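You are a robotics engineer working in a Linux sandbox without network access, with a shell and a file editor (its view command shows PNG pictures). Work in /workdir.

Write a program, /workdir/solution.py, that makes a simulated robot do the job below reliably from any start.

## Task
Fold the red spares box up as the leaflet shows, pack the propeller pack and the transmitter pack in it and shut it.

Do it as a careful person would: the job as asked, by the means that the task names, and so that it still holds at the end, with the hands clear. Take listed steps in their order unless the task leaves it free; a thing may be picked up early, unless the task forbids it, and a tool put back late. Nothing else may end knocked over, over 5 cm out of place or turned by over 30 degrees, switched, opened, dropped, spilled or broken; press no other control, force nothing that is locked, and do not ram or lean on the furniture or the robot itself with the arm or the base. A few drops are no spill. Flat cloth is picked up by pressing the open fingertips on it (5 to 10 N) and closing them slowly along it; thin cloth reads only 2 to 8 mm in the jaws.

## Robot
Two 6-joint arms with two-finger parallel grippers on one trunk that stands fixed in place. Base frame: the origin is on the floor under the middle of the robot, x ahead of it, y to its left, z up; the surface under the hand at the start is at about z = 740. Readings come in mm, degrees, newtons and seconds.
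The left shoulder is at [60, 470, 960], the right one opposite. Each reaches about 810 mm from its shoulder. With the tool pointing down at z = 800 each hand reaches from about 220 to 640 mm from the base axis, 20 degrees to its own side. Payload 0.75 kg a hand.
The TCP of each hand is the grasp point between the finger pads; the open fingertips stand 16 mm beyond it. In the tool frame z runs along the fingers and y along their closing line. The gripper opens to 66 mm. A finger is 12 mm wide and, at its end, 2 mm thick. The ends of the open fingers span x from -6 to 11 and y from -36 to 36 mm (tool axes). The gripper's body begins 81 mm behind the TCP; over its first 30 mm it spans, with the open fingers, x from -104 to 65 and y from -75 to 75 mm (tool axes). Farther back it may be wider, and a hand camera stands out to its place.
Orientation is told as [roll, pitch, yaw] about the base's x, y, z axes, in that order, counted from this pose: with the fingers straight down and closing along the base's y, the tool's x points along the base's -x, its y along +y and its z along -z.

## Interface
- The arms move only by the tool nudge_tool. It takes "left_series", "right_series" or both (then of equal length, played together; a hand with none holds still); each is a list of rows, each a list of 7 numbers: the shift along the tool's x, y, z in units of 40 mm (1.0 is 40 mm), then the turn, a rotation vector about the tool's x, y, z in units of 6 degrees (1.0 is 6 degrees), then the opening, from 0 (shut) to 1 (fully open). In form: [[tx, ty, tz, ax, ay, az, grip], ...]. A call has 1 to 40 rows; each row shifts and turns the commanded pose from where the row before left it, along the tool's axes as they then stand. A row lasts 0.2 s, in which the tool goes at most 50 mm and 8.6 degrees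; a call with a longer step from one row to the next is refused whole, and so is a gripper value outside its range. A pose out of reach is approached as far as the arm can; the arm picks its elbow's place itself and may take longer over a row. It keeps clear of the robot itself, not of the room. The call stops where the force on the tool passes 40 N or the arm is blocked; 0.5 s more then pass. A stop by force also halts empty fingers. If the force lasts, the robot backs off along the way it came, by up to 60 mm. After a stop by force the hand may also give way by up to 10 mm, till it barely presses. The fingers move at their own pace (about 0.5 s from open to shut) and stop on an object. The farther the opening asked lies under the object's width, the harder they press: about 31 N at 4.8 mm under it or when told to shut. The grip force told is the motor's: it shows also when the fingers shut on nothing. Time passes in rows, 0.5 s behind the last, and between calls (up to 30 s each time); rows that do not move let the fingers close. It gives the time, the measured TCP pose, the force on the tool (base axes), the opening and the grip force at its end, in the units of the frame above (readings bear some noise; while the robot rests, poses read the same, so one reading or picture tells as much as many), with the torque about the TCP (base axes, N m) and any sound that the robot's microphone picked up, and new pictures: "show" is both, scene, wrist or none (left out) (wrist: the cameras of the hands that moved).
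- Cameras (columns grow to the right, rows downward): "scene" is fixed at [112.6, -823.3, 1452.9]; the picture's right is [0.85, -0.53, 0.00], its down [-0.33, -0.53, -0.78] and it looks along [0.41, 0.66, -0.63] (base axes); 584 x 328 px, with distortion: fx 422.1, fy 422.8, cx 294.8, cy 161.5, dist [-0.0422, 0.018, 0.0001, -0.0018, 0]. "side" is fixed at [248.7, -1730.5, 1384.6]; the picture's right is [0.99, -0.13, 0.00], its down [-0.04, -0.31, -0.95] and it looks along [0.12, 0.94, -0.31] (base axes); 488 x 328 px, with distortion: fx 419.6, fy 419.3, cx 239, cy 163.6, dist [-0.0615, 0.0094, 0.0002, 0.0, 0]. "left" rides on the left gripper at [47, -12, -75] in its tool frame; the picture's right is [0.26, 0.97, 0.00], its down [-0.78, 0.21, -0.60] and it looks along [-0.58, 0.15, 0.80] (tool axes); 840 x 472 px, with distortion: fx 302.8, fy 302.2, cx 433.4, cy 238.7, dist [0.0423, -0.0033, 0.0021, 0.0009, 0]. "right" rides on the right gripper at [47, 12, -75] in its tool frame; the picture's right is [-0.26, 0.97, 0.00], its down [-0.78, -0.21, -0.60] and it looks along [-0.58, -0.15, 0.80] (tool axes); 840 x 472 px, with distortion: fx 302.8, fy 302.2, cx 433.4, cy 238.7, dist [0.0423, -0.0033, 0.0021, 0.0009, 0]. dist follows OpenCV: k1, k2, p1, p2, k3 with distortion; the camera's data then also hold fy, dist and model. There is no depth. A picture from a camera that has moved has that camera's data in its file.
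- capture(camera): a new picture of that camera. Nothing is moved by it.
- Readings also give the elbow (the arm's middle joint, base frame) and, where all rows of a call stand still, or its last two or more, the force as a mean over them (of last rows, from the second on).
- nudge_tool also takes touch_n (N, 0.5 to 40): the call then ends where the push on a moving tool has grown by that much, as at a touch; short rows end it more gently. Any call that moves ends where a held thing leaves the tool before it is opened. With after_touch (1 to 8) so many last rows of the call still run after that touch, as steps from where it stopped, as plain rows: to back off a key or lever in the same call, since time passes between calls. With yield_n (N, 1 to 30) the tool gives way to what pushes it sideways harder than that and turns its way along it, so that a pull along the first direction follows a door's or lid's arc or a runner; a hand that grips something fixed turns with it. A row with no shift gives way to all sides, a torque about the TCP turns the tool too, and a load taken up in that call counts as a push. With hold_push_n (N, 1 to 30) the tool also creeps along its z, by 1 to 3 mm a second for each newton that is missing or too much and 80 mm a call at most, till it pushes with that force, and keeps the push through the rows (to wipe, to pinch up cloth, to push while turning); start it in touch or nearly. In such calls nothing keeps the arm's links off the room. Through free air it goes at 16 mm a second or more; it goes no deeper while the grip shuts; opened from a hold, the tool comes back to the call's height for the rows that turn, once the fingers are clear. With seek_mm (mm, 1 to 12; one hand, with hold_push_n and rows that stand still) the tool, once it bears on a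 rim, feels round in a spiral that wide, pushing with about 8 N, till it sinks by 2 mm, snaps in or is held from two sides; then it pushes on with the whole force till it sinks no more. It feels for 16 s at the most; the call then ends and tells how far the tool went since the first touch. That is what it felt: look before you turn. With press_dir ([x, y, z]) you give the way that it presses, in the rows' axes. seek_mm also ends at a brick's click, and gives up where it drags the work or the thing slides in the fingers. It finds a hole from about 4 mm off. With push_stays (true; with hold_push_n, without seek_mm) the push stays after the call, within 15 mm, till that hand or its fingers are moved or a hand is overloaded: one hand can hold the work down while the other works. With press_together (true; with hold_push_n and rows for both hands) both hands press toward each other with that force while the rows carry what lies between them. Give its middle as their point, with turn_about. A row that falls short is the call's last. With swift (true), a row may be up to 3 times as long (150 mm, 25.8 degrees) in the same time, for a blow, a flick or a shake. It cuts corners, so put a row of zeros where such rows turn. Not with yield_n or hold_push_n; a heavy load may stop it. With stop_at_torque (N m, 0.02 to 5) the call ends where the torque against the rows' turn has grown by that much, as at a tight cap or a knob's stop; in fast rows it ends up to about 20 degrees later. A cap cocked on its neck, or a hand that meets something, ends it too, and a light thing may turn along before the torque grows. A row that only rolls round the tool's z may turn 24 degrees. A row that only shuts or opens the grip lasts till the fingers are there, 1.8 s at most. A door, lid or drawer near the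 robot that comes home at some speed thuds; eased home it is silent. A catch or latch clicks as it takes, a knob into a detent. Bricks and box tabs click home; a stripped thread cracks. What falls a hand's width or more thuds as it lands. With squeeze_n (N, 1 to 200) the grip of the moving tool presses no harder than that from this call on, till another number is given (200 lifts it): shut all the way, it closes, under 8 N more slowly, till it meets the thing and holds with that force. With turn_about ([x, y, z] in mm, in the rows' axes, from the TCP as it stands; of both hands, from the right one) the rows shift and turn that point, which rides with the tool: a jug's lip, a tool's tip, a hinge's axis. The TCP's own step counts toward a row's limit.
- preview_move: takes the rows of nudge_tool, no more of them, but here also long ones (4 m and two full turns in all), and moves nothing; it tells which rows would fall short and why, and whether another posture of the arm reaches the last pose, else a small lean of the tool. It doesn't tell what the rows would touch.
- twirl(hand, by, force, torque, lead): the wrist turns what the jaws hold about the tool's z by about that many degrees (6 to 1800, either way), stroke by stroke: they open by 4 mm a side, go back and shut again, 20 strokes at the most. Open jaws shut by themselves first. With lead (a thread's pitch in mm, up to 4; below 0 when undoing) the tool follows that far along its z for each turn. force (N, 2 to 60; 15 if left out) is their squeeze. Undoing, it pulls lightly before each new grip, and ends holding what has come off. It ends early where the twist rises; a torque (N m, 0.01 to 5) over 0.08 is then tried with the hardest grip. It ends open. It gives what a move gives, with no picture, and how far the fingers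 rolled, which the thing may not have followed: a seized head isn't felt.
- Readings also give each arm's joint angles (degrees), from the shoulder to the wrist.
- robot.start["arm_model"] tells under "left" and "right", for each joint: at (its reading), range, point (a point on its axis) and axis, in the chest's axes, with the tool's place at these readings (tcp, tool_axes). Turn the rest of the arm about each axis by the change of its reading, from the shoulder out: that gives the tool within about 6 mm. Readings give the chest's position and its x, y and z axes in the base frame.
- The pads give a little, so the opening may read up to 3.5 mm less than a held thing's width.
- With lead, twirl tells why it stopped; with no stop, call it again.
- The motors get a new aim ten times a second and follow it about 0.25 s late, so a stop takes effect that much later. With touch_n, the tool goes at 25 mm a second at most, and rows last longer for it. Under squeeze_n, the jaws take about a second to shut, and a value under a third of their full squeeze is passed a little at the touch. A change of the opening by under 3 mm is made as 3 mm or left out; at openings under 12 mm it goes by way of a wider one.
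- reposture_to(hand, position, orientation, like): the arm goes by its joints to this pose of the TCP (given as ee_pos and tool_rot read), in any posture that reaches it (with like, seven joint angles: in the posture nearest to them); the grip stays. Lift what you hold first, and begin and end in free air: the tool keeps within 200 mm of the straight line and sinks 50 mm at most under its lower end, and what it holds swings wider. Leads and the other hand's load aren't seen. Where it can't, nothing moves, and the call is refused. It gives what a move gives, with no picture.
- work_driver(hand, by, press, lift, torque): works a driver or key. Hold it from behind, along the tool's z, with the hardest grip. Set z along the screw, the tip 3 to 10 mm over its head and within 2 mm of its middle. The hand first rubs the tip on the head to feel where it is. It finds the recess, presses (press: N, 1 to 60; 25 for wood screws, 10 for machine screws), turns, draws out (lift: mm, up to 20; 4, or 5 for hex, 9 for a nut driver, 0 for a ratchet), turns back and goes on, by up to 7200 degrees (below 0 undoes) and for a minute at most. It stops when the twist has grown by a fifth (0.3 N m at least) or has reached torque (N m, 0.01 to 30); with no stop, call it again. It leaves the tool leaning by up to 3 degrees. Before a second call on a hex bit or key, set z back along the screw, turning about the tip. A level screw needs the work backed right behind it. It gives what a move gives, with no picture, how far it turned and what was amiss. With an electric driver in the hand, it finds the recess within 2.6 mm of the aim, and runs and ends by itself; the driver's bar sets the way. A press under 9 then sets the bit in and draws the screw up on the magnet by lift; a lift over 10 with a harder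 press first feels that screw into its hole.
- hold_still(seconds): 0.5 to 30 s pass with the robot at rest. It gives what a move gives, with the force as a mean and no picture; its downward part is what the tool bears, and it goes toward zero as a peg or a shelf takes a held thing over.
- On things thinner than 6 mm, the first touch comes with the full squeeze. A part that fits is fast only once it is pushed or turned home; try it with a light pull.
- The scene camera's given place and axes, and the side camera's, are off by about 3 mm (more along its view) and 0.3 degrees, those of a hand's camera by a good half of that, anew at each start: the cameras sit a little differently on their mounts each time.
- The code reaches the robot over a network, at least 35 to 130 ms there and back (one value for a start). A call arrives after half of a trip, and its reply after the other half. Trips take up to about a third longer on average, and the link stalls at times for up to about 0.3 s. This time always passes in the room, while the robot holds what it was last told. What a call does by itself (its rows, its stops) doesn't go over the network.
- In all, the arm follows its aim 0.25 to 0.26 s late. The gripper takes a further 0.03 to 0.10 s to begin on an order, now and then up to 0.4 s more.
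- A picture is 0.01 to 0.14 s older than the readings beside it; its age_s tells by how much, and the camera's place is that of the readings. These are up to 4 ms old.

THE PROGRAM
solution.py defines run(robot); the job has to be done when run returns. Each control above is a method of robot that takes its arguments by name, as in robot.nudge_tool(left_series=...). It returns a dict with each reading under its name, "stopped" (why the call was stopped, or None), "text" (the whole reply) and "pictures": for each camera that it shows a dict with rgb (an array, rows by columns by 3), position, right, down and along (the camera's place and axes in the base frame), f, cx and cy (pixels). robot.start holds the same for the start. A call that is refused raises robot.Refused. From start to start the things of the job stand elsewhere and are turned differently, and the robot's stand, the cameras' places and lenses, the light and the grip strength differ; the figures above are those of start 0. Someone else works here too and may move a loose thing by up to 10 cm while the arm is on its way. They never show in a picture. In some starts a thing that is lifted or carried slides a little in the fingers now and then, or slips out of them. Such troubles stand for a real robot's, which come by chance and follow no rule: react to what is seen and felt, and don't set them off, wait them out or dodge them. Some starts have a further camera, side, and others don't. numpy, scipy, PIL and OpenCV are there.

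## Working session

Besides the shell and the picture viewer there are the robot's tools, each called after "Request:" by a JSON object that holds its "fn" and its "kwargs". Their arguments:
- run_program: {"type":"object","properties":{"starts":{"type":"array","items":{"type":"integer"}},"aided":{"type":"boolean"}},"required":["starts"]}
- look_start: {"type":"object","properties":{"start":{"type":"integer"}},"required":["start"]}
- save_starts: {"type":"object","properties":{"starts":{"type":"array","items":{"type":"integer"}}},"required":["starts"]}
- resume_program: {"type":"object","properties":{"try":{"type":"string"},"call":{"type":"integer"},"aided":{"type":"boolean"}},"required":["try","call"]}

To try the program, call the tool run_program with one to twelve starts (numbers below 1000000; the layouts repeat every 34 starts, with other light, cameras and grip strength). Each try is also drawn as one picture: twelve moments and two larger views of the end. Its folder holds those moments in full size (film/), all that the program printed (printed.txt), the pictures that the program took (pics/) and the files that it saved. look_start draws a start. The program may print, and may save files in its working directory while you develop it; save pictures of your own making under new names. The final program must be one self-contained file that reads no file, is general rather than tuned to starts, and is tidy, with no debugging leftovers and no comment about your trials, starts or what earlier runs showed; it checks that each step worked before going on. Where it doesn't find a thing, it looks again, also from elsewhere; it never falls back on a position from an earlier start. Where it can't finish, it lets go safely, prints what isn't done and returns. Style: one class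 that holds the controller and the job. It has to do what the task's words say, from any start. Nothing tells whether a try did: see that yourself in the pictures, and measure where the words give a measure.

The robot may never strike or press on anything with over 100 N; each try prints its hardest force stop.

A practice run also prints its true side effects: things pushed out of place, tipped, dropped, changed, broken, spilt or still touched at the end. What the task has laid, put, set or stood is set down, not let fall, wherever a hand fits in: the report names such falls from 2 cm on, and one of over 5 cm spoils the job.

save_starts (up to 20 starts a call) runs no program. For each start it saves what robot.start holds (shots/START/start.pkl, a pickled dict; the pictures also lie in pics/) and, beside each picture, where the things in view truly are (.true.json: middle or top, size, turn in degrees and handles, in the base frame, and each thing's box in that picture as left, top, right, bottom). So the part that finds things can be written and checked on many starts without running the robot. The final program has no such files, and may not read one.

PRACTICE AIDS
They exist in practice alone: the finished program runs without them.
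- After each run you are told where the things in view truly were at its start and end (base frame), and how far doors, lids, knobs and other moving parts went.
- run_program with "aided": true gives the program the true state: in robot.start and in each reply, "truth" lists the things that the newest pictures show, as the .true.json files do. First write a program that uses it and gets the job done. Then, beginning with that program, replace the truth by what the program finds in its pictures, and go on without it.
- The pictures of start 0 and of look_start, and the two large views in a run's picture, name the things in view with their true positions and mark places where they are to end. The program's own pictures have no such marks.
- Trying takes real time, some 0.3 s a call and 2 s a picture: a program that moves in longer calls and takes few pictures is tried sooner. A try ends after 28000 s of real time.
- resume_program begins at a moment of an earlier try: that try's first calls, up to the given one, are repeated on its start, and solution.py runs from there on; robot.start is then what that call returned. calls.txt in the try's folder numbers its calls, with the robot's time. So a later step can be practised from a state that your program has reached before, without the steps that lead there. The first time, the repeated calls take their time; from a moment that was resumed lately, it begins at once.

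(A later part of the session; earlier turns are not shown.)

Request:
{"fn": "run_program", "kwargs": {"starts": [0,1,2,3,4,11,13,20,22,25,31,32], "aided": true}}

```text
start 0: the program ran to its end; ended at 2620 s after 1069 calls; force stops 1, the hardest at 40 N; side effects: none; picture: runs/060_start0/film.png
truly, at the start (base frame, mm): red spares box middle [416.0, -175.0, 741.0], turned -149.0 degrees; propeller pack middle [345.0, 149.0, 749.0], turned 150.0 degrees; red spares box inside top [417.0, -176.0, 743.0], turned -149.0 degrees; transmitter pack middle [458.0, 193.0, 749.0], turned 88.0 degrees; red spares box right front ear middle [265.0, -141.0, 741.0], turned to -0.0 degrees (shut 90.0, open 0.0); red spares box right side middle [320.0, -233.0, 741.0], turned to 0.0 degrees (shut 90.0, open 0.0); red spares box inner wall middle [331.0, -34.0, 741.0], turned to -0.0 degrees (shut 90.0, open 0.0); red spares box front wall middle [361.0, -83.0, 741.0], turned to -0.0 degrees (shut 90.0, open 0.0); red spares box wall top middle [346.0, -58.0, 741.0], turned to -0.0 degrees (shut 90.0, open 0.0); red spares box right back ear middle [376.0, -324.0, 741.0], turned to 0.0 degrees (shut 90.0, open 0.0); red spares box left front ear middle [457.0, -25.0, 741.0], turned to -0.0 degrees (shut 90.0, open 0.0); red spares box back wall middle [472.0, -267.0, 741.0], turned to -0.0 degrees (shut 90.0, open 0.0); red spares box left side middle [512.0, -117.0, 741.0], turned to 0.0 degrees (shut 90.0, open 0.0); red spares box left back ear middle [567.0, -209.0, 741.0], turned to 0.0 degrees (shut 90.0, open 0.0); red spares box right lid wing middle [439.0, -409.0, 741.0], turned to 0.0 degrees (shut 90.0, open 0.0); red spares box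 lid middle [524.0, -354.0, 741.0], turned to 0.0 degrees (shut 90.0, open 0.0)
truly, at the end (base frame, mm): red spares box middle [340.0, -62.0, 741.0], turned -177.0 degrees; propeller pack middle [387.0, 289.0, 749.0], turned 180.0 degrees; red spares box inside top [340.0, -64.0, 743.0], turned -177.0 degrees; transmitter pack middle [526.0, 290.0, 749.0], turned 180.0 degrees; red spares box lid middle [349.0, -271.0, 741.0], turned to -0.0 degrees (shut 90.0, open 0.0); red spares box right back ear middle [284.0, -148.0, 768.0], turned to 79.4 degrees (shut 90.0, open 0.0); red spares box left back ear middle [401.0, -142.0, 767.0], turned to 81.5 degrees (shut 90.0, open 0.0); red spares box right lid wing middle [247.0, -279.0, 742.0], turned to 0.2 degrees (shut 90.0, open 0.0); red spares box back wall middle [344.0, -169.0, 742.0], turned to 0.0 degrees (shut 90.0, open 0.0); red spares box lid flap middle [353.0, -368.0, 742.0], turned to 0.1 degrees (shut 90.0, open 0.0); red spares box left lid wing middle [450.0, -270.0, 742.0], turned to 0.1 degrees (shut 90.0, open 0.0); red spares box inner wall middle [334.0, 65.0, 787.0], turned to 58.5 degrees (shut 90.0, open 0.0); red spares box wall top middle [334.0, 70.0, 760.0], turned to 29.8 degrees (shut 90.0, open 0.0); red spares box right side middle [253.0, -66.0, 767.0], turned to 88.7 degrees (shut 90.0, open 0.0); red spares box left side middle [426.0, -58.0, 767.0], turned to 90.5 degrees (shut 90.0, open 0.0); red spares box front wall middle [335.0, 44.0, 750.0], turned to 18.4 degrees (shut 90.0, open 0.0)
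truly, parts that move: red spares box right front ear turns from 90 (shut) to 0 (open) degrees: -0 at the start, -43.2 to 152.1 on the way, 86.7 at the end; red spares box right side turns from 90 (shut) to 0 (open) degrees: 0 at the start, 0 to 150.4 on the way, 88.7 at the end; red spares box inner wall turns from 90 (shut) to 0 (open) degrees: -0 at the start, -0.3 to 128.2 on the way, 58.5 at the end; red spares box front wall turns from 90 (shut) to 0 (open) degrees: -0 at the start, -0.6 to 90.6 on the way, 18.4 at the end; red spares box wall top turns from 90 (shut) to 0 (open) degrees: -0 at the start, -0.3 to 59.6 on the way, 29.8 at the end; red spares box right back ear turns from 90 (shut) to 0 (open) degrees: 0 at the start, -43.2 to 149.7 on the way, 79.4 at the end; red spares box left front ear turns from 90 (shut) to 0 (open) degrees: -0 at the start, -64.6 to 152.4 on the way, 86.8 at the end; red spares box back wall turns from 90 (shut) to 0 (open) degrees: -0 at the start, -3.1 to 6.1 on the way, 0 at the end

start 1: the program ran to its end; ended at 2715 s after 1114 calls; force stops 1, the hardest at 41 N; side effects: none; picture: runs/060_start1/film.png
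truly, at the start (base frame, mm): red spares box middle [435.0, -259.0, 741.0], turned 149.0 degrees; propeller pack middle [382.0, -32.0, 749.0], turned 23.0 degrees; red spares box inside top [434.0, -260.0, 743.0], turned 149.0 degrees; transmitter pack middle [521.0, 53.0, 749.0], turned 95.0 degrees; red spares box right back ear middle [284.0, -292.0, 741.0], turned to 0.0 degrees (shut 90.0, open 0.0); red spares box back wall middle [380.0, -351.0, 741.0], turned to -0.0 degrees (shut 90.0, open 0.0); red spares box right lid wing middle [238.0, -388.0, 741.0], turned to 0.0 degrees (shut 90.0, open 0.0); red spares box lid middle [327.0, -438.0, 741.0], turned to 0.0 degrees (shut 90.0, open 0.0); red spares box right front ear middle [395.0, -109.0, 741.0], turned to -0.0 degrees (shut 90.0, open 0.0); red spares box right side middle [339.0, -201.0, 741.0], turned to 0.0 degrees (shut 90.0, open 0.0); red spares box left back ear middle [476.0, -408.0, 741.0], turned to 0.0 degrees (shut 90.0, open 0.0); red spares box left lid wing middle [413.0, -493.0, 741.0], turned to 0.0 degrees (shut 90.0, open 0.0); red spares box lid flap middle [277.0, -521.0, 741.0], turned to 0.0 degrees (shut 90.0, open 0.0); red spares box left side middle [531.0, -317.0, 741.0], turned to -0.0 degrees (shut 90.0, open 0.0); red spares box inner wall middle [520.0, -118.0, 741.0], turned to -0.0 degrees (shut 90.0, open 0.0); red spares box wall top middle [505.0, -142.0, 741.0], turned to -0.0 degrees (shut 90.0, open 0.0)
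truly, at the end (base frame, mm): red spares box middle [347.0, -51.0, 741.0], turned 179.0 degrees; propeller pack middle [394.0, 289.0, 749.0], turned -1.0 degrees; red spares box inside top [347.0, -52.0, 743.0], turned 179.0 degrees; transmitter pack middle [533.0, 290.0, 749.0], turned 178.0 degrees; red spares box lid middle [344.0, -260.0, 741.0], turned to 0.0 degrees (shut 90.0, open 0.0); red spares box lid flap middle [343.0, -357.0, 742.0], turned to 0.0 degrees (shut 90.0, open 0.0); red spares box left back ear middle [405.0, -135.0, 767.0], turned to 79.7 degrees (shut 90.0, open 0.0); red spares box right back ear middle [286.0, -137.0, 767.0], turned to 72.5 degrees (shut 90.0, open 0.0); red spares box left lid wing middle [446.0, -264.0, 742.0], turned to 0.1 degrees (shut 90.0, open 0.0); red spares box right lid wing middle [242.0, -262.0, 742.0], turned to 0.2 degrees (shut 90.0, open 0.0); red spares box back wall middle [345.0, -158.0, 741.0], turned to -0.0 degrees (shut 90.0, open 0.0); red spares box inner wall middle [348.0, 71.0, 784.0], turned to 71.3 degrees (shut 90.0, open 0.0); red spares box wall top middle [348.0, 82.0, 759.0], turned to 31.8 degrees (shut 90.0, open 0.0); red spares box front wall middle [348.0, 56.0, 749.0], turned to 17.4 degrees (shut 90.0, open 0.0); red spares box left side middle [434.0, -52.0, 767.0], turned to 89.2 degrees (shut 90.0, open 0.0); red spares box right side middle [260.0, -49.0, 767.0], turned to 89.1 degrees (shut 90.0, open 0.0)
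truly, parts that move: red spares box right back ear turns from 90 (shut) to 0 (open) degrees: 0 at the start, -46.2 to 148.8 on the way, 72.5 at the end; red spares box back wall turns from 90 (shut) to 0 (open) degrees: -0 at the start, -0.5 to 4.4 on the way, -0 at the end; red spares box right lid wing turns from 90 (shut) to 0 (open) degrees: 0 at the start, 0 to 0.4 on the way, 0.2 at the end; red spares box lid turns from 90 (shut) to 0 (open) degrees: 0 at the start, -0.2 to 1.5 on the way, 0 at the end; red spares box right front ear turns from 90 (shut) to 0 (open) degrees: -0 at the start, -46.2 to 151.6 on the way, 85.3 at the end; red spares box right side turns from 90 (shut) to 0 (open) degrees: 0 at the start, 0 to 151.2 on the way, 89.1 at the end; red spares box left back ear turns from 90 (shut) to 0 (open) degrees: 0 at the start, -45.4 to 149.3 on the way, 79.7 at the end; red spares box left lid wing turns from 90 (shut) to 0 (open) degrees: 0 at the start, 0 to 0.3 on the way, 0.1 at the end

start 2: the program ran to its end; ended at 3291 s after 1313 calls; force stops 1, the hardest at 40 N; side effects: none; picture: runs/060_start2/film.png
truly, at the start (base frame, mm): red spares box middle [337.0, -56.0, 741.0], turned 145.0 degrees; propeller pack middle [344.0, 374.0, 749.0], turned -38.0 degrees; red spares box inside top [336.0, -58.0, 743.0], turned 145.0 degrees; transmitter pack middle [581.0, 108.0, 749.0], turned -172.0 degrees; red spares box back wall middle [276.0, -145.0, 741.0], turned to -0.0 degrees (shut 90.0, open 0.0); red spares box left side middle [430.0, -120.0, 741.0], turned to -0.0 degrees (shut 90.0, open 0.0); red spares box right front ear middle [306.0, 96.0, 741.0], turned to -0.0 degrees (shut 90.0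, open 0.0); red spares box left back ear middle [369.0, -208.0, 741.0], turned to 0.0 degrees (shut 90.0, open 0.0); red spares box inner wall middle [431.0, 79.0, 741.0], turned to -0.0 degrees (shut 90.0, open 0.0); red spares box front wall middle [398.0, 32.0, 741.0], turned to -0.0 degrees (shut 90.0, open 0.0); red spares box right side middle [245.0, 7.0, 741.0], turned to 0.0 degrees (shut 90.0, open 0.0); red spares box wall top middle [415.0, 56.0, 741.0], turned to -0.0 degrees (shut 90.0, open 0.0); red spares box right back ear middle [184.0, -81.0, 741.0], turned to 0.0 degrees (shut 90.0, open 0.0); red spares box left front ear middle [490.0, -31.0, 741.0], turned to -0.0 degrees (shut 90.0, open 0.0); red spares box lid middle [218.0, -229.0, 741.0], turned to -0.0 degrees (shut 90.0, open 0.0); red spares box left lid wing middle [300.0, -289.0, 741.0], turned to 0.0 degrees (shut 90.0, open 0.0)
truly, at the end (base frame, mm): red spares box middle [334.0, -56.0, 741.0], turned -178.0 degrees; propeller pack middle [344.0, 374.0, 749.0], turned -38.0 degrees; red spares box inside top [334.0, -57.0, 743.0], turned -178.0 degrees; transmitter pack middle [515.0, 295.0, 749.0], turned -180.0 degrees; red spares box lid middle [339.0, -265.0, 741.0], turned to -0.0 degrees (shut 90.0, open 0.0); red spares box right back ear middle [277.0, -141.0, 767.0], turned to 77.6 degrees (shut 90.0, open 0.0); red spares box left back ear middle [394.0, -135.0, 767.0], turned to 84.2 degrees (shut 90.0, open 0.0); red spares box lid flap middle [342.0, -362.0, 742.0], turned to 0.2 degrees (shut 90.0, open 0.0); red spares box left lid wing middle [441.0, -265.0, 742.0], turned to 0.1 degrees (shut 90.0, open 0.0); red spares box back wall middle [336.0, -163.0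, 741.0], turned to 0.0 degrees (shut 90.0, open 0.0); red spares box right lid wing middle [238.0, -271.0, 742.0], turned to 0.1 degrees (shut 90.0, open 0.0); red spares box inner wall middle [330.0, 69.0, 782.0], turned to 70.9 degrees (shut 90.0, open 0.0); red spares box wall top middle [330.0, 78.0, 757.0], turned to 31.4 degrees (shut 90.0, open 0.0); red spares box left side middle [420.0, -53.0, 767.0], turned to 89.3 degrees (shut 90.0, open 0.0); red spares box right side middle [247.0, -58.0, 767.0], turned to 89.9 degrees (shut 90.0, open 0.0); red spares box front wall middle [331.0, 51.0, 748.0], turned to 14.5 degrees (shut 90.0, open 0.0)
truly, parts that move: red spares box back wall turns from 90 (shut) to 0 (open) degrees: -0 at the start, -0.9 to 5.4 on the way, 0 at the end; red spares box left side turns from 90 (shut) to 0 (open) degrees: -0 at the start, -0.1 to 151.1 on the way, 89.3 at the end; red spares box right front ear turns from 90 (shut) to 0 (open) degrees: -0 at the start, -50.5 to 152.3 on the way, 86.5 at the end; red spares box left back ear turns from 90 (shut) to 0 (open) degrees: 0 at the start, -45.8 to 148.8 on the way, 84.2 at the end; red spares box inner wall turns from 90 (shut) to 0 (open) degrees: -0 at the start, -0.1 to 128.4 on the way, 70.9 at the end; red spares box front wall turns from 90 (shut) to 0 (open) degrees: -0 at the start, -0.2 to 90.6 on the way, 14.5 at the end; red spares box right side turns from 90 (shut) to 0 (open) degrees: 0 at the start, 0 to 152.3 on the way, 89.9 at the end; red spares box wall top turns from 90 (shut) to 0 (open) degrees: -0 at the start, -0.1 to 59.9 on the way, 31.4 at the end

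start 3: the program ran to its end; ended at 1740 s after 781 calls; force stops 0; side effects: none; picture: runs/060_start3/film.png
truly, at the start (base frame, mm): red spares box middle [403.0, -62.0, 741.0], turned 159.0 degrees; propeller pack middle [376.0, 247.0, 749.0], turned -141.0 degrees; red spares box inside top [402.0, -64.0, 743.0], turned 159.0 degrees; transmitter pack middle [662.0, 207.0, 749.0], turned -172.0 degrees; red spares box back wall middle [364.0, -162.0, 741.0], turned to -0.0 degrees (shut 90.0, open 0.0); red spares box right back ear middle [259.0, -121.0, 741.0], turned to 0.0 degrees (shut 90.0, open 0.0); red spares box right side middle [298.0, -21.0, 741.0], turned to 0.0 degrees (shut 90.0, open 0.0); red spares box lid middle [327.0, -257.0, 741.0], turned to 0.0 degrees (shut 90.0, open 0.0); red spares box right lid wing middle [231.0, -223.0, 741.0], turned to 0.0 degrees (shut 90.0, open 0.0); red spares box front wall middle [442.0, 38.0, 741.0], turned to -0.0 degrees (shut 90.0, open 0.0); red spares box left back ear middle [468.0, -202.0, 741.0], turned to 0.0 degrees (shut 90.0, open 0.0); red spares box left side middle [507.0, -103.0, 741.0], turned to 0.0 degrees (shut 90.0, open 0.0); red spares box right front ear middle [337.0, 79.0, 741.0], turned to -0.0 degrees (shut 90.0, open 0.0); red spares box wall top middle [452.0, 65.0, 741.0], turned to -0.0 degrees (shut 90.0, open 0.0); red spares box left lid wing middle [420.0, -297.0, 741.0], turned to 0.0 degrees (shut 90.0, open 0.0); red spares box inner wall middle [463.0, 91.0, 741.0], turned to -0.0 degrees (shut 90.0, open 0.0)
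truly, at the end (base frame, mm): red spares box middle [330.0, -63.0, 741.0], turned -176.0 degrees; propeller pack middle [379.0, 288.0, 749.0], turned 179.0 degrees; red spares box inside top [330.0, -65.0, 743.0], turned -176.0 degrees; transmitter pack middle [519.0, 288.0, 749.0], turned 180.0 degrees; red spares box lid middle [344.0, -272.0, 742.0], turned to -0.0 degrees (shut 90.0, open 0.0); red spares box right back ear middle [277.0, -148.0, 768.0], turned to 85.0 degrees (shut 90.0, open 0.0); red spares box left back ear middle [394.0, -143.0, 767.0], turned to 78.5 degrees (shut 90.0, open 0.0); red spares box right lid wing middle [243.0, -282.0, 742.0], turned to 0.2 degrees (shut 90.0, open 0.0); red spares box lid flap middle [351.0, -369.0, 742.0], turned to 1.1 degrees (shut 90.0, open 0.0); red spares box back wall middle [337.0, -170.0, 742.0], turned to 0.0 degrees (shut 90.0, open 0.0); red spares box left lid wing middle [446.0, -268.0, 742.0], turned to 0.1 degrees (shut 90.0, open 0.0); red spares box inner wall middle [321.0, 62.0, 785.0], turned to 69.2 degrees (shut 90.0, open 0.0); red spares box wall top middle [321.0, 69.0, 759.0], turned to 25.7 degrees (shut 90.0, open 0.0); red spares box right side middle [243.0, -69.0, 767.0], turned to 88.8 degrees (shut 90.0, open 0.0); red spares box left side middle [416.0, -57.0, 767.0], turned to 89.9 degrees (shut 90.0, open 0.0); red spares box front wall middle [323.0, 43.0, 749.0], turned to 17.1 degrees (shut 90.0, open 0.0)
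truly, parts that move: red spares box back wall turns from 90 (shut) to 0 (open) degrees: -0 at the start, -3.1 to 4.6 on the way, 0 at the end; red spares box right back ear turns from 90 (shut) to 0 (open) degrees: 0 at the start, -37.9 to 149 on the way, 85 at the end; red spares box right side turns from 90 (shut) to 0 (open) degrees: 0 at the start, 0 to 149.1 on the way, 88.8 at the end; red spares box lid turns from 90 (shut) to 0 (open) degrees: 0 at the start, -1.6 to 0.9 on the way, -0 at the end; red spares box right lid wing turns from 90 (shut) to 0 (open) degrees: 0 at the start, 0 to 0.3 on the way, 0.2 at the end; red spares box front wall turns from 90 (shut) to 0 (open) degrees: -0 at the start, -0.2 to 90.6 on the way, 17.1 at the end; red spares box left back ear turns from 90 (shut) to 0 (open) degrees: 0 at the start, -49.7 to 148.9 on the way, 78.5 at the end; red spares box left side turns from 90 (shut) to 0 (open) degrees: 0 at the start, 0 to 152.2 on the way, 89.9 at the end

start 4: the program ran to its end; ended at 3224 s after 1295 calls; force stops 0; side effects: none; picture: runs/060_start4/film.png
truly, at the start (base frame, mm): red spares box middle [373.0, -287.0, 741.0], turned 172.0 degrees; propeller pack middle [405.0, 110.0, 749.0], turned 171.0 degrees; red spares box inside top [373.0, -289.0, 743.0], turned 172.0 degrees; transmitter pack middle [403.0, -30.0, 749.0], turned -34.0 degrees; red spares box inner wall middle [396.0, -124.0, 741.0], turned to -0.0 degrees (shut 90.0, open 0.0); red spares box wall top middle [392.0, -152.0, 741.0], turned to -0.0 degrees (shut 90.0, open 0.0); red spares box back wall middle [358.0, -394.0, 741.0], turned to -0.0 degrees (shut 90.0, open 0.0); red spares box left back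 ear middle [469.0, -408.0, 741.0], turned to 0.0 degrees (shut 90.0, open 0.0); red spares box lid middle [344.0, -495.0, 741.0], turned to 0.0 degrees (shut 90.0, open 0.0); red spares box right front ear middle [277.0, -165.0, 741.0], turned to -0.0 degrees (shut 90.0, open 0.0); red spares box front wall middle [388.0, -181.0, 741.0], turned to -0.0 degrees (shut 90.0, open 0.0); red spares box left lid wing middle [445.0, -512.0, 741.0], turned to 0.0 degrees (shut 90.0, open 0.0); red spares box right back ear middle [248.0, -378.0, 741.0], turned to 0.0 degrees (shut 90.0, open 0.0); red spares box left side middle [484.0, -303.0, 741.0], turned to 0.0 degrees (shut 90.0, open 0.0); red spares box right lid wing middle [243.0, -484.0, 741.0], turned to 0.0 degrees (shut 90.0, open 0.0); red spares box lid flap middle [331.0, -591.0, 741.0], turned to 0.0 degrees (shut 90.0, open 0.0)
truly, at the end (base frame, mm): red spares box middle [341.0, -73.0, 741.0], turned -177.0 degrees; propeller pack middle [387.0, 285.0, 749.0], turned 179.0 degrees; red spares box inside top [341.0, -75.0, 743.0], turned -177.0 degrees; transmitter pack middle [527.0, 285.0, 749.0], turned -1.0 degrees; red spares box lid middle [351.0, -282.0, 741.0], turned to -0.0 degrees (shut 90.0, open 0.0); red spares box right back ear middle [287.0, -157.0, 767.0], turned to 84.3 degrees (shut 90.0, open 0.0); red spares box left back ear middle [404.0, -152.0, 768.0], turned to 83.1 degrees (shut 90.0, open 0.0); red spares box right lid wing middle [250.0, -290.0, 742.0], turned to 0.3 degrees (shut 90.0, open 0.0); red spares box back wall middle [346.0, -180.0, 741.0], turned to 0.0 degrees (shut 90.0, open 0.0); red spares box lid flap middle [356.0, -379.0, 742.0], turned to 0.2 degrees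 (shut 90.0, open 0.0); red spares box left lid wing middle [453.0, -280.0, 742.0], turned to 0.1 degrees (shut 90.0, open 0.0); red spares box inner wall middle [335.0, 53.0, 783.0], turned to 69.1 degrees (shut 90.0, open 0.0); red spares box right side middle [255.0, -77.0, 767.0], turned to 90.4 degrees (shut 90.0, open 0.0); red spares box wall top middle [335.0, 60.0, 758.0], turned to 27.8 degrees (shut 90.0, open 0.0); red spares box left side middle [429.0, -69.0, 767.0], turned to 87.9 degrees (shut 90.0, open 0.0); red spares box front wall middle [336.0, 33.0, 748.0], turned to 15.7 degrees (shut 90.0, open 0.0)
truly, parts that move: red spares box inner wall turns from 90 (shut) to 0 (open) degrees: -0 at the start, -0.3 to 129.6 on the way, 69.1 at the end; red spares box wall top turns from 90 (shut) to 0 (open) degrees: -0 at the start, -0.1 to 60.2 on the way, 27.8 at the end; red spares box back wall turns from 90 (shut) to 0 (open) degrees: -0 at the start, -2.6 to 4.5 on the way, 0 at the end; red spares box left back ear turns from 90 (shut) to 0 (open) degrees: 0 at the start, -37.6 to 150.1 on the way, 83.1 at the end; red spares box lid turns from 90 (shut) to 0 (open) degrees: 0 at the start, -1.3 to 0.4 on the way, -0 at the end; red spares box right front ear turns from 90 (shut) to 0 (open) degrees: -0 at the start, -55.1 to 151.9 on the way, 86.6 at the end; red spares box front wall turns from 90 (shut) to 0 (open) degrees: -0 at the start, -0.2 to 90.6 on the way, 15.7 at the end; red spares box left lid wing turns from 90 (shut) to 0 (open) degrees: 0 at the start, 0 to 0.3 on the way, 0.1 at the end

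start 11: the program ran to its end; ended at 1140 s after 514 calls; force stops 3, the hardest at 42 N; side effects: none; picture: runs/060_start11/film.png
truly, at the start (base frame, mm): red spares box middle [455.0, -167.0, 741.0], turned -159.0 degrees; propeller pack middle [332.0, 204.0, 749.0], turned -63.0 degrees; red spares box inside top [455.0, -168.0, 743.0], turned -159.0 degrees; transmitter pack middle [450.0, 106.0, 749.0], turned 51.0 degrees; red spares box right front ear middle [312.0, -107.0, 741.0], turned to -0.0 degrees (shut 90.0, open 0.0); red spares box right side middle [350.0, -207.0, 741.0], turned to 0.0 degrees (shut 90.0, open 0.0); red spares box front wall middle [416.0, -67.0, 741.0], turned to -0.0 degrees (shut 90.0, open 0.0); red spares box wall top middle [406.0, -40.0, 741.0], turned to -0.0 degrees (shut 90.0, open 0.0); red spares box inner wall middle [396.0, -13.0, 741.0], turned to -0.0 degrees (shut 90.0, open 0.0); red spares box right back ear middle [388.0, -307.0, 741.0], turned to 0.0 degrees (shut 90.0, open 0.0); red spares box back wall middle [493.0, -267.0, 741.0], turned to -0.0 degrees (shut 90.0, open 0.0); red spares box left front ear middle [521.0, -26.0, 741.0], turned to -0.0 degrees (shut 90.0, open 0.0); red spares box left side middle [559.0, -127.0, 741.0], turned to 0.0 degrees (shut 90.0, open 0.0); red spares box right lid wing middle [436.0, -402.0, 741.0], turned to 0.0 degrees (shut 90.0, open 0.0); red spares box left back ear middle [597.0, -226.0, 741.0], turned to 0.0 degrees (shut 90.0, open 0.0); red spares box lid middle [530.0, -362.0, 741.0], turned to 0.0 degrees (shut 90.0, open 0.0)
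truly, at the end (base frame, mm): red spares box middle [315.0, -33.0, 742.0], turned -173.0 degrees; propeller pack middle [389.0, 288.0, 749.0], turned -1.0 degrees; red spares box inside top [315.0, -35.0, 743.0], turned -173.0 degrees; transmitter pack middle [533.0, 282.0, 749.0], turned 0.0 degrees; red spares box lid middle [340.0, -241.0, 741.0], turned to 0.0 degrees (shut 90.0, open 0.0); red spares box lid flap middle [351.0, -338.0, 742.0], turned to 0.9 degrees (shut 90.0, open 0.0); red spares box inner wall middle [304.0, 60.0, 799.0], turned to 69.3 degrees (shut 90.0, open 0.0); red spares box wall top middle [301.0, 81.0, 784.0], turned to 32.1 degrees (shut 90.0, open 0.0); red spares box left lid wing middle [441.0, -232.0, 742.0], turned to 0.7 degrees (shut 90.0, open 0.0); red spares box right lid wing middle [239.0, -257.0, 742.0], turned to 0.3 degrees (shut 90.0, open 0.0); red spares box left back ear middle [385.0, -110.0, 769.0], turned to 78.3 degrees (shut 90.0, open 0.0); red spares box right back ear middle [265.0, -123.0, 768.0], turned to 79.6 degrees (shut 90.0, open 0.0); red spares box back wall middle [328.0, -140.0, 742.0], turned to -0.0 degrees (shut 90.0, open 0.0); red spares box left front ear middle [364.0, 52.0, 769.0], turned to 88.3 degrees (shut 90.0, open 0.0); red spares box front wall middle [303.0, 64.0, 761.0], turned to 49.3 degrees (shut 90.0, open 0.0); red spares box right front ear middle [247.0, 38.0, 769.0], turned to 88.2 degrees (shut 90.0, open 0.0)
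truly, parts that move: red spares box right front ear turns from 90 (shut) to 0 (open) degrees: -0 at the start, -34 to 150.8 on the way, 88.2 at the end; red spares box right side turns from 90 (shut) to 0 (open) degrees: 0 at the start, 0 to 148.1 on the way, 87 at the end; red spares box front wall turns from 90 (shut) to 0 (open) degrees: -0 at the start, -0.2 to 90.6 on the way, 49.3 at the end; red spares box wall top turns from 90 (shut) to 0 (open) degrees: -0 at the start, -0.2 to 60.5 on the way, 32.1 at the end; red spares box inner wall turns from 90 (shut) to 0 (open) degrees: -0 at the start, -0.3 to 125.4 on the way, 69.3 at the end; red spares box right back ear turns from 90 (shut) to 0 (open) degrees: 0 at the start, -33.9 to 148.4 on the way, 79.6 at the end; red spares box back wall turns from 90 (shut) to 0 (open) degrees: -0 at the start, -1.5 to 10.5 on the way, -0 at the end; red spares box left front ear turns from 90 (shut) to 0 (open) degrees: -0 at the start, -29.3 to 151.3 on the way, 88.3 at the end

start 13: the program ran to its end; ended at 2565 s after 1041 calls; force stops 1, the hardest at 40 N; side effects: none; picture: runs/060_start13/film.png
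truly, at the start (base frame, mm): red spares box middle [464.0, 21.0, 741.0], turned 179.0 degrees; propeller pack middle [343.0, 286.0, 749.0], turned 35.0 degrees; red spares box inside top [464.0, 19.0, 743.0], turned 179.0 degrees; transmitter pack middle [496.0, 297.0, 749.0], turned -170.0 degrees; red spares box right side middle [352.0, 23.0, 741.0], turned to 0.0 degrees (shut 90.0, open 0.0); red spares box right back ear middle [351.0, -84.0, 741.0], turned to 0.0 degrees (shut 90.0, open 0.0); red spares box back wall middle [463.0, -86.0, 741.0], turned to -0.0 degrees (shut 90.0, open 0.0); red spares box right front ear middle [354.0, 131.0, 741.0], turned to -0.0 degrees (shut 90.0, open 0.0); red spares box right lid wing middle [359.0, -190.0, 741.0], turned to 0.0 degrees (shut 90.0, open 0.0); red spares box inner wall middle [467.0, 186.0, 741.0], turned to -0.0 degrees (shut 90.0, open 0.0); red spares box front wall middle [466.0, 128.0, 741.0], turned to -0.0 degrees (shut 90.0, open 0.0); red spares box lid middle [461.0, -188.0, 741.0], turned to 0.0 degrees (shut 90.0, open 0.0); red spares box wall top middle [467.0, 157.0, 741.0], turned to -0.0 degrees (shut 90.0, open 0.0); red spares box left side middle [577.0, 19.0, 741.0], turned to 0.0 degrees (shut 90.0, open 0.0); red spares box left back ear middle [575.0, -88.0, 741.0], turned to 0.0 degrees (shut 90.0, open 0.0); red spares box left lid wing middle [562.0, -193.0, 741.0], turned to 0.0 degrees (shut 90.0, open 0.0)
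truly, at the end (base frame, mm): red spares box middle [337.0, -68.0, 741.0], turned -177.0 degrees; propeller pack middle [384.0, 289.0, 749.0], turned 0.0 degrees; red spares box inside top [337.0, -70.0, 743.0], turned -177.0 degrees; transmitter pack middle [496.0, 297.0, 749.0], turned -170.0 degrees; red spares box lid middle [350.0, -277.0, 741.0], turned to 0.0 degrees (shut 90.0, open 0.0); red spares box right back ear middle [284.0, -152.0, 767.0], turned to 86.0 degrees (shut 90.0, open 0.0); red spares box left back ear middle [401.0, -145.0, 768.0], turned to 85.3 degrees (shut 90.0, open 0.0); red spares box right lid wing middle [248.0, -287.0, 742.0], turned to 0.4 degrees (shut 90.0, open 0.0); red spares box back wall middle [343.0, -175.0, 741.0], turned to -0.0 degrees (shut 90.0, open 0.0); red spares box lid flap middle [355.0, -375.0, 742.0], turned to 0.3 degrees (shut 90.0, open 0.0); red spares box left lid wing middle [451.0, -274.0, 742.0], turned to 0.2 degrees (shut 90.0, open 0.0); red spares box inner wall middle [330.0, 54.0, 792.0], turned to 54.3 degrees (shut 90.0, open 0.0); red spares box wall top middle [329.0, 61.0, 766.0], turned to 31.1 degrees (shut 90.0, open 0.0); red spares box right side middle [251.0, -74.0, 767.0], turned to 89.8 degrees (shut 90.0, open 0.0); red spares box left side middle [424.0, -63.0, 767.0], turned to 88.3 degrees (shut 90.0, open 0.0); red spares box front wall middle [331.0, 36.0, 752.0], turned to 25.0 degrees (shut 90.0, open 0.0)
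truly, parts that move: red spares box right side turns from 90 (shut) to 0 (open) degrees: 0 at the start, 0 to 152.4 on the way, 89.8 at the end; red spares box right back ear turns from 90 (shut) to 0 (open) degrees: 0 at the start, -50.6 to 149.1 on the way, 86 at the end; red spares box back wall turns from 90 (shut) to 0 (open) degrees: -0 at the start, -0.6 to 3.7 on the way, -0 at the end; red spares box right front ear turns from 90 (shut) to 0 (open) degrees: -0 at the start, -50.7 to 149.7 on the way, 86.9 at the end; red spares box right lid wing turns from 90 (shut) to 0 (open) degrees: 0 at the start, 0 to 0.6 on the way, 0.4 at the end; red spares box inner wall turns from 90 (shut) to 0 (open) degrees: -0 at the start, -0.4 to 127.5 on the way, 54.3 at the end; red spares box front wall turns from 90 (shut) to 0 (open) degrees: -0 at the start, -0.2 to 90.6 on the way, 25 at the end; red spares box lid turns from 90 (shut) to 0 (open) degrees: 0 at the start, -0.3 to 0.3 on the way, 0 at the end

start 20: the program ran to its end; ended at 2769 s after 1095 calls; force stops 2, the hardest at 45 N; side effects: none; picture: runs/060_start20/film.png
truly, at the start (base frame, mm): red spares box middle [283.0, -68.0, 741.0], turned -172.0 degrees; propeller pack middle [446.0, 273.0, 749.0], turned -82.0 degrees; red spares box inside top [283.0, -70.0, 743.0], turned -172.0 degrees; transmitter pack middle [305.0, 186.0, 749.0], turned 75.0 degrees; red spares box back wall middle [298.0, -174.0, 741.0], turned to -0.0 degrees (shut 90.0, open 0.0); red spares box right side middle [172.0, -84.0, 741.0], turned to 0.0 degrees (shut 90.0, open 0.0); red spares box left side middle [394.0, -52.0, 741.0], turned to 0.0 degrees (shut 90.0, open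 0.0); red spares box front wall middle [268.0, 38.0, 741.0], turned to -0.0 degrees (shut 90.0, open 0.0); red spares box inner wall middle [260.0, 95.0, 741.0], turned to 0.0 degrees (shut 90.0, open 0.0); red spares box left front ear middle [378.0, 54.0, 741.0], turned to -0.0 degrees (shut 90.0, open 0.0); red spares box right back ear middle [187.0, -189.0, 741.0], turned to 0.0 degrees (shut 90.0, open 0.0); red spares box wall top middle [264.0, 67.0, 741.0], turned to -0.0 degrees (shut 90.0, open 0.0); red spares box left back ear middle [409.0, -158.0, 741.0], turned to 0.0 degrees (shut 90.0, open 0.0); red spares box lid middle [312.0, -275.0, 741.0], turned to 0.0 degrees (shut 90.0, open 0.0); red spares box right lid wing middle [212.0, -293.0, 741.0], turned to 0.0 degrees (shut 90.0, open 0.0); red spares box left lid wing middle [413.0, -264.0, 741.0], turned to 0.0 degrees (shut 90.0, open 0.0)
truly, at the end (base frame, mm): red spares box middle [336.0, -55.0, 742.0], turned 178.0 degrees; propeller pack middle [481.0, 290.0, 749.0], turned -2.0 degrees; red spares box inside top [336.0, -56.0, 743.0], turned 178.0 degrees; transmitter pack middle [348.0, 250.0, 749.0], turned 0.0 degrees; red spares box lid middle [328.0, -264.0, 741.0], turned to 0.0 degrees (shut 90.0, open 0.0); red spares box left back ear middle [393.0, -142.0, 769.0], turned to 75.7 degrees (shut 90.0, open 0.0); red spares box inner wall middle [340.0, 69.0, 795.0], turned to 47.0 degrees (shut 90.0, open 0.0); red spares box right back ear middle [274.0, -137.0, 768.0], turned to 76.6 degrees (shut 90.0, open 0.0); red spares box left lid wing middle [430.0, -271.0, 742.0], turned to 0.2 degrees (shut 90.0, open 0.0); red spares box lid flap middle [325.0, -361.0, 742.0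], turned to 0.0 degrees (shut 90.0, open 0.0); red spares box back wall middle [332.0, -162.0, 742.0], turned to -0.0 degrees (shut 90.0, open 0.0); red spares box right lid wing middle [226.0, -263.0, 742.0], turned to 0.2 degrees (shut 90.0, open 0.0); red spares box wall top middle [341.0, 74.0, 768.0], turned to 32.3 degrees (shut 90.0, open 0.0); red spares box left side middle [424.0, -58.0, 767.0], turned to 85.7 degrees (shut 90.0, open 0.0); red spares box front wall middle [340.0, 50.0, 753.0], turned to 27.2 degrees (shut 90.0, open 0.0); red spares box right side middle [249.0, -51.0, 767.0], turned to 88.9 degrees (shut 90.0, open 0.0)
truly, parts that move: red spares box back wall turns from 90 (shut) to 0 (open) degrees: -0 at the start, -1.3 to 1.8 on the way, -0 at the end; red spares box right side turns from 90 (shut) to 0 (open) degrees: 0 at the start, 0 to 150.6 on the way, 88.9 at the end; red spares box left side turns from 90 (shut) to 0 (open) degrees: 0 at the start, 0 to 145.4 on the way, 85.7 at the end; red spares box front wall turns from 90 (shut) to 0 (open) degrees: -0 at the start, -0.4 to 90.6 on the way, 27.2 at the end; red spares box inner wall turns from 90 (shut) to 0 (open) degrees: 0 at the start, -0.1 to 126.2 on the way, 47 at the end; red spares box left front ear turns from 90 (shut) to 0 (open) degrees: -0 at the start, -25.7 to 150.6 on the way, 86.6 at the end; red spares box right back ear turns from 90 (shut) to 0 (open) degrees: 0 at the start, -44.1 to 148.4 on the way, 76.6 at the end; red spares box wall top turns from 90 (shut) to 0 (open) degrees: -0 at the start, -0.2 to 61.1 on the way, 32.3 at the end

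start 22: the program ran to its end; ended at 2268 s after 921 calls; force stops 2, the hardest at 46 N; side effects: none; picture: runs/060_start22/film.png
truly, at the start (base frame, mm): red spares box middle [444.0, -284.0, 741.0], turned 174.0 degrees; propeller pack middle [418.0, 110.0, 749.0], turned -99.0 degrees; red spares box inside top [444.0, -286.0, 743.0], turned 174.0 degrees; transmitter pack middle [591.0, -23.0, 749.0], turned -15.0 degrees; red spares box right back ear middle [322.0, -379.0, 741.0], turned to 0.0 degrees (shut 90.0, open 0.0); red spares box right side middle [332.0, -273.0, 741.0], turned to 0.0 degrees (shut 90.0, open 0.0); red spares box back wall middle [433.0, -391.0, 741.0], turned to -0.0 degrees (shut 90.0, open 0.0); red spares box right lid wing middle [321.0, -485.0, 741.0], turned to 0.0 degrees (shut 90.0, open 0.0); red spares box lid middle [423.0, -492.0, 741.0], turned to 0.0 degrees (shut 90.0, open 0.0); red spares box right front ear middle [343.0, -166.0, 741.0], turned to -0.0 degrees (shut 90.0, open 0.0); red spares box front wall middle [455.0, -178.0, 741.0], turned to -0.0 degrees (shut 90.0, open 0.0); red spares box left back ear middle [545.0, -402.0, 741.0], turned to 0.0 degrees (shut 90.0, open 0.0); red spares box left side middle [556.0, -296.0, 741.0], turned to 0.0 degrees (shut 90.0, open 0.0); red spares box wall top middle [458.0, -149.0, 741.0], turned to -0.0 degrees (shut 90.0, open 0.0); red spares box left lid wing middle [524.0, -506.0, 741.0], turned to 0.0 degrees (shut 90.0, open 0.0); red spares box inner wall middle [461.0, -121.0, 741.0], turned to -0.0 degrees (shut 90.0, open 0.0)
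truly, at the end (base frame, mm): red spares box middle [334.0, -61.0, 742.0], turned -175.0 degrees; propeller pack middle [392.0, 290.0, 749.0], turned 0.0 degrees; red spares box inside top [334.0, -63.0, 743.0], turned -175.0 degrees; transmitter pack middle [530.0, 291.0, 749.0], turned 0.0 degrees; red spares box lid middle [350.0, -270.0, 741.0], turned to 0.0 degrees (shut 90.0, open 0.0); red spares box right back ear middle [281.0, -146.0, 768.0], turned to 85.2 degrees (shut 90.0, open 0.0); red spares box left back ear middle [398.0, -137.0, 767.0], turned to 84.7 degrees (shut 90.0, open 0.0); red spares box lid flap middle [358.0, -367.0, 742.0], turned to 0.1 degrees (shut 90.0, open 0.0); red spares box right lid wing middle [249.0, -281.0, 742.0], turned to 0.5 degrees (shut 90.0, open 0.0); red spares box back wall middle [342.0, -168.0, 742.0], turned to -0.0 degrees (shut 90.0, open 0.0); red spares box left lid wing middle [452.0, -265.0, 742.0], turned to 0.4 degrees (shut 90.0, open 0.0); red spares box inner wall middle [324.0, 59.0, 788.0], turned to 60.5 degrees (shut 90.0, open 0.0); red spares box wall top middle [323.0, 69.0, 763.0], turned to 35.5 degrees (shut 90.0, open 0.0); red spares box right side middle [247.0, -68.0, 767.0], turned to 88.8 degrees (shut 90.0, open 0.0); red spares box left side middle [420.0, -54.0, 767.0], turned to 89.6 degrees (shut 90.0, open 0.0); red spares box front wall middle [325.0, 44.0, 751.0], turned to 21.7 degrees (shut 90.0, open 0.0)
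truly, parts that move: red spares box right back ear turns from 90 (shut) to 0 (open) degrees: 0 at the start, -42.9 to 148.9 on the way, 85.2 at the end; red spares box right side turns from 90 (shut) to 0 (open) degrees: 0 at the start, 0 to 150.3 on the way, 88.8 at the end; red spares box back wall turns from 90 (shut) to 0 (open) degrees: -0 at the start, -3.1 to 4.3 on the way, -0 at the end; red spares box right lid wing turns from 90 (shut) to 0 (open) degrees: 0 at the start, 0 to 0.7 on the way, 0.5 at the end; red spares box lid turns from 90 (shut) to 0 (open) degrees: 0 at the start, -1.6 to 0.4 on the way, 0 at the end; red spares box right front ear turns from 90 (shut) to 0 (open) degrees: -0 at the start, -42.9 to 151.7 on the way, 86.1 at the end; red spares box front wall turns from 90 (shut) to 0 (open) degrees: -0 at the start, -0.9 to 90.6 on the way, 21.7 at the end; red spares box left back ear turns from 90 (shut) to 0 (open) degrees: 0 at the start, -47.5 to 149.3 on the way, 84.7 at the end

start 25: the program ran to its end; ended at 3338 s after 1348 calls; force stops 2, the hardest at 44 N; side effects: none; picture: runs/060_start25/film.png
truly, at the start (base frame, mm): red spares box middle [434.0, -121.0, 741.0], turned 157.0 degrees; propeller pack middle [466.0, 186.0, 749.0], turned 133.0 degrees; red spares box inside top [434.0, -123.0, 743.0], turned 157.0 degrees; transmitter pack middle [644.0, 167.0, 749.0], turned -36.0 degrees; red spares box right back ear middle [290.0, -176.0, 741.0], turned to 0.0 degrees (shut 90.0, open 0.0); red spares box right side middle [331.0, -78.0, 741.0], turned to -0.0 degrees (shut 90.0, open 0.0); red spares box back wall middle [393.0, -220.0, 741.0], turned to -0.0 degrees (shut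 90.0, open 0.0); red spares box right lid wing middle [258.0, -278.0, 741.0], turned to 0.0 degrees (shut 90.0, open 0.0); red spares box right front ear middle [373.0, 21.0, 741.0], turned to -0.0 degrees (shut 90.0, open 0.0); red spares box lid middle [353.0, -314.0, 741.0], turned to -0.0 degrees (shut 90.0, open 0.0); red spares box front wall middle [476.0, -23.0, 741.0], turned to -0.0 degrees (shut 90.0, open 0.0); red spares box wall top middle [487.0, 4.0, 741.0], turned to -0.0 degrees (shut 90.0, open 0.0); red spares box left back ear middle [496.0, -263.0, 741.0], turned to 0.0 degrees (shut 90.0, open 0.0); red spares box left side middle [538.0, -165.0, 741.0], turned to -0.0 degrees (shut 90.0, open 0.0); red spares box inner wall middle [499.0, 30.0, 741.0], turned to -0.0 degrees (shut 90.0, open 0.0); red spares box left lid wing middle [445.0, -357.0, 741.0], turned to 0.0 degrees (shut 90.0, open 0.0)
truly, at the end (base frame, mm): red spares box middle [337.0, -66.0, 742.0], turned 177.0 degrees; propeller pack middle [388.0, 286.0, 749.0], turned 179.0 degrees; red spares box inside top [336.0, -67.0, 743.0], turned 177.0 degrees; transmitter pack middle [524.0, 285.0, 749.0], turned 1.0 degrees; red spares box lid middle [327.0, -275.0, 741.0], turned to 0.0 degrees (shut 90.0, open 0.0); red spares box left back ear middle [391.0, -149.0, 767.0], turned to 85.1 degrees (shut 90.0, open 0.0); red spares box right back ear middle [275.0, -143.0, 767.0], turned to 86.0 degrees (shut 90.0, open 0.0); red spares box left lid wing middle [428.0, -283.0, 742.0], turned to 0.2 degrees (shut 90.0, open 0.0); red spares box lid flap middle [322.0, -372.0, 742.0], turned to 0.1 degrees (shut 90.0, open 0.0); red spares box back wall middle [331.0, -173.0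, 742.0], turned to -0.0 degrees (shut 90.0, open 0.0); red spares box right lid wing middle [225.0, -273.0, 742.0], turned to 0.1 degrees (shut 90.0, open 0.0); red spares box inner wall middle [342.0, 60.0, 783.0], turned to 68.1 degrees (shut 90.0, open 0.0); red spares box wall top middle [343.0, 67.0, 758.0], turned to 29.3 degrees (shut 90.0, open 0.0); red spares box left side middle [423.0, -70.0, 767.0], turned to 90.1 degrees (shut 90.0, open 0.0); red spares box right side middle [250.0, -62.0, 767.0], turned to 90.3 degrees (shut 90.0, open 0.0); red spares box front wall middle [342.0, 40.0, 748.0], turned to 15.8 degrees (shut 90.0, open 0.0)
truly, parts that move: red spares box right back ear turns from 90 (shut) to 0 (open) degrees: 0 at the start, -71.3 to 149.4 on the way, 86 at the end; red spares box right side turns from 90 (shut) to 0 (open) degrees: -0 at the start, -0 to 158.7 on the way, 90.3 at the end; red spares box back wall turns from 90 (shut) to 0 (open) degrees: -0 at the start, -1.2 to 8.7 on the way, -0 at the end; red spares box right lid wing turns from 90 (shut) to 0 (open) degrees: 0 at the start, 0 to 0.4 on the way, 0.1 at the end; red spares box right front ear turns from 90 (shut) to 0 (open) degrees: -0 at the start, -71.3 to 152.3 on the way, 86.9 at the end; red spares box lid turns from 90 (shut) to 0 (open) degrees: -0 at the start, -0.7 to 0.2 on the way, 0 at the end; red spares box front wall turns from 90 (shut) to 0 (open) degrees: -0 at the start, -0.2 to 90.6 on the way, 15.8 at the end; red spares box wall top turns from 90 (shut) to 0 (open) degrees: -0 at the start, -0.1 to 59.4 on the way, 29.3 at the end

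start 31: the program ran to its end; ended at 2863 s after 1162 calls; force stops 1, the hardest at 40 N; side effects: none; picture: runs/060_start31/film.png
truly, at the start (base frame, mm): red spares box middle [445.0, -293.0, 741.0], turned 15.0 degrees; propeller pack middle [379.0, 124.0, 749.0], turned 32.0 degrees; red spares box inside top [445.0, -292.0, 743.0], turned 15.0 degrees; transmitter pack middle [559.0, 94.0, 749.0], turned 149.0 degrees; red spares box back wall middle [417.0, -190.0, 741.0], turned to -0.0 degrees (shut 90.0, open 0.0); red spares box right side middle [553.0, -263.0, 741.0], turned to 0.0 degrees (shut 90.0, open 0.0); red spares box left side middle [337.0, -323.0, 741.0], turned to 0.0 degrees (shut 90.0, open 0.0); red spares box right back ear middle [525.0, -161.0, 741.0], turned to 0.0 degrees (shut 90.0, open 0.0); red spares box front wall middle [474.0, -397.0, 741.0], turned to -0.0 degrees (shut 90.0, open 0.0); red spares box left back ear middle [309.0, -220.0, 741.0], turned to 0.0 degrees (shut 90.0, open 0.0); red spares box lid flap middle [363.0, 2.0, 741.0], turned to 0.0 degrees (shut 90.0, open 0.0); red spares box wall top middle [481.0, -425.0, 741.0], turned to -0.0 degrees (shut 90.0, open 0.0); red spares box right front ear middle [582.0, -367.0, 741.0], turned to -0.0 degrees (shut 90.0, open 0.0); red spares box left front ear middle [366.0, -427.0, 741.0], turned to -0.0 degrees (shut 90.0, open 0.0); red spares box lid middle [389.0, -92.0, 741.0], turned to 0.0 degrees (shut 90.0, open 0.0); red spares box inner wall middle [489.0, -452.0, 741.0], turned to -0.0 degrees (shut 90.0, open 0.0)
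truly, at the end (base frame, mm): red spares box middle [338.0, -68.0, 742.0], turned -179.0 degrees; propeller pack middle [385.0, 287.0, 749.0], turned 0.0 degrees; red spares box inside top [338.0, -69.0, 743.0], turned -179.0 degrees; transmitter pack middle [526.0, 286.0, 749.0], turned 180.0 degrees; red spares box lid middle [341.0, -277.0, 741.0], turned to 0.0 degrees (shut 90.0, open 0.0); red spares box right back ear middle [280.0, -152.0, 767.0], turned to 80.2 degrees (shut 90.0, open 0.0); red spares box left back ear middle [397.0, -148.0, 767.0], turned to 84.1 degrees (shut 90.0, open 0.0); red spares box back wall middle [339.0, -175.0, 742.0], turned to -0.0 degrees (shut 90.0, open 0.0); red spares box right lid wing middle [240.0, -282.0, 742.0], turned to 0.2 degrees (shut 90.0, open 0.0); red spares box lid flap middle [343.0, -374.0, 742.0], turned to 0.5 degrees (shut 90.0, open 0.0); red spares box left lid wing middle [443.0, -278.0, 742.0], turned to 0.2 degrees (shut 90.0, open 0.0); red spares box inner wall middle [335.0, 55.0, 794.0], turned to 49.6 degrees (shut 90.0, open 0.0); red spares box wall top middle [335.0, 62.0, 767.0], turned to 32.4 degrees (shut 90.0, open 0.0); red spares box right side middle [251.0, -69.0, 767.0], turned to 89.2 degrees (shut 90.0, open 0.0); red spares box left side middle [424.0, -66.0, 767.0], turned to 90.2 degrees (shut 90.0, open 0.0); red spares box front wall middle [336.0, 37.0, 753.0], turned to 26.3 degrees (shut 90.0, open 0.0)
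truly, parts that move: red spares box back wall turns from 90 (shut) to 0 (open) degrees: -0 at the start, -0.9 to 4.7 on the way, -0 at the end; red spares box right side turns from 90 (shut) to 0 (open) degrees: 0 at the start, 0 to 151.3 on the way, 89.2 at the end; red spares box left side turns from 90 (shut) to 0 (open) degrees: 0 at the start, -0.1 to 157.7 on the way, 90.2 at the end; red spares box right back ear turns from 90 (shut) to 0 (open) degrees: 0 at the start, -46.8 to 148.2 on the way, 80.2 at the end; red spares box front wall turns from 90 (shut) to 0 (open) degrees: -0 at the start, -0.2 to 90.6 on the way, 26.3 at the end; red spares box left back ear turns from 90 (shut) to 0 (open) degrees: 0 at the start, -68 to 149.2 on the way, 84.1 at the end; red spares box lid flap turns from 90 (shut) to 0 (open) degrees: 0 at the start, 0 to 0.9 on the way, 0.5 at the end; red spares box wall top turns from 90 (shut) to 0 (open) degrees: -0 at the start, -0.2 to 64.4 on the way, 32.4 at the end

start 32: the program ran to its end; ended at 277 s after 152 calls; force stops 0; side effects: none; picture: runs/060_start32/film.png
truly, at the start (base frame, mm): red spares box middle [275.0, -46.0, 741.0], turned 164.0 degrees; propeller pack middle [552.0, 103.0, 749.0], turned 130.0 degrees; red spares box inside top [274.0, -47.0, 743.0], turned 164.0 degrees; transmitter pack middle [372.0, 228.0, 749.0], turned -44.0 degrees; red spares box left back ear middle [352.0, -180.0, 741.0], turned to 0.0 degrees (shut 90.0, open 0.0); red spares box left side middle [382.0, -77.0, 741.0], turned to -0.0 degrees (shut 90.0, open 0.0); red spares box back wall middle [245.0, -149.0, 741.0], turned to -0.0 degrees (shut 90.0, open 0.0); red spares box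 left lid wing middle [312.0, -278.0, 741.0], turned to 0.0 degrees (shut 90.0, open 0.0); red spares box inner wall middle [321.0, 112.0, 741.0], turned to -0.0 degrees (shut 90.0, open 0.0); red spares box lid middle [216.0, -247.0, 741.0], turned to -0.0 degrees (shut 90.0, open 0.0); red spares box left front ear middle [413.0, 26.0, 741.0], turned to -0.0 degrees (shut 90.0, open 0.0); red spares box wall top middle [313.0, 85.0, 741.0], turned to -0.0 degrees (shut 90.0, open 0.0); red spares box front wall middle [305.0, 57.0, 741.0], turned to -0.0 degrees (shut 90.0, open 0.0); red spares box right side middle [167.0, -14.0, 741.0], turned to -0.0 degrees (shut 90.0, open 0.0); red spares box right front ear middle [198.0, 89.0, 741.0], turned to -0.0 degrees (shut 90.0, open 0.0); red spares box lid flap middle [188.0, -340.0, 741.0], turned to 0.0 degrees (shut 90.0, open 0.0)
truly, at the end (base frame, mm): red spares box middle [275.0, -46.0, 741.0], turned 164.0 degrees; propeller pack middle [552.0, 103.0, 749.0], turned 130.0 degrees; red spares box inside top [274.0, -47.0, 743.0], turned 164.0 degrees; transmitter pack middle [372.0, 228.0, 749.0], turned -44.0 degrees; red spares box left lid wing middle [312.0, -278.0, 741.0], turned to 0.0 degrees (shut 90.0, open 0.0); red spares box left back ear middle [352.0, -180.0, 741.0], turned to 0.0 degrees (shut 90.0, open 0.0); red spares box lid middle [216.0, -247.0, 741.0], turned to -0.0 degrees (shut 90.0, open 0.0); red spares box inner wall middle [321.0, 112.0, 741.0], turned to -0.0 degrees (shut 90.0, open 0.0); red spares box back wall middle [245.0, -149.0, 741.0], turned to -0.0 degrees (shut 90.0, open 0.0); red spares box lid flap middle [188.0, -340.0, 741.0], turned to 0.0 degrees (shut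 90.0, open 0.0); red spares box wall top middle [313.0, 85.0, 741.0], turned to -0.0 degrees (shut 90.0, open 0.0); red spares box left side middle [382.0, -77.0, 741.0], turned to -0.0 degrees (shut 90.0, open 0.0); red spares box front wall middle [305.0, 57.0, 741.0], turned to -0.0 degrees (shut 90.0, open 0.0); red spares box right front ear middle [198.0, 89.0, 741.0], turned to -0.0 degrees (shut 90.0, open 0.0); leaflet middle [659.0, -274.0, 873.0], turned -101.0 degrees; red spares box left front ear middle [413.0, 26.0, 741.0], turned to -0.0 degrees (shut 90.0, open 0.0)
truly, parts that move: red spares box left back ear turns from 90 (shut) to 0 (open) degrees: 0 at the start, 0 to 0 on the way, 0 at the end; red spares box left side turns from 90 (shut) to 0 (open) degrees: -0 at the start, -0 to -0 on the way, -0 at the end; red spares box back wall turns from 90 (shut) to 0 (open) degrees: -0 at the start, -0 to -0 on the way, -0 at the end; red spares box left lid wing turns from 90 (shut) to 0 (open) degrees: 0 at the start, 0 to 0 on the way, 0 at the end; red spares box inner wall turns from 90 (shut) to 0 (open) degrees: -0 at the start, -0 to -0 on the way, -0 at the end; red spares box lid turns from 90 (shut) to 0 (open) degrees: -0 at the start, -0 to -0 on the way, -0 at the end; red spares box left front ear turns from 90 (shut) to 0 (open) degrees: -0 at the start, -0 to -0 on the way, -0 at the end; red spares box wall top turns from 90 (shut) to 0 (open) degrees: -0 at the start, -0 to -0 on the way, -0 at the end
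```

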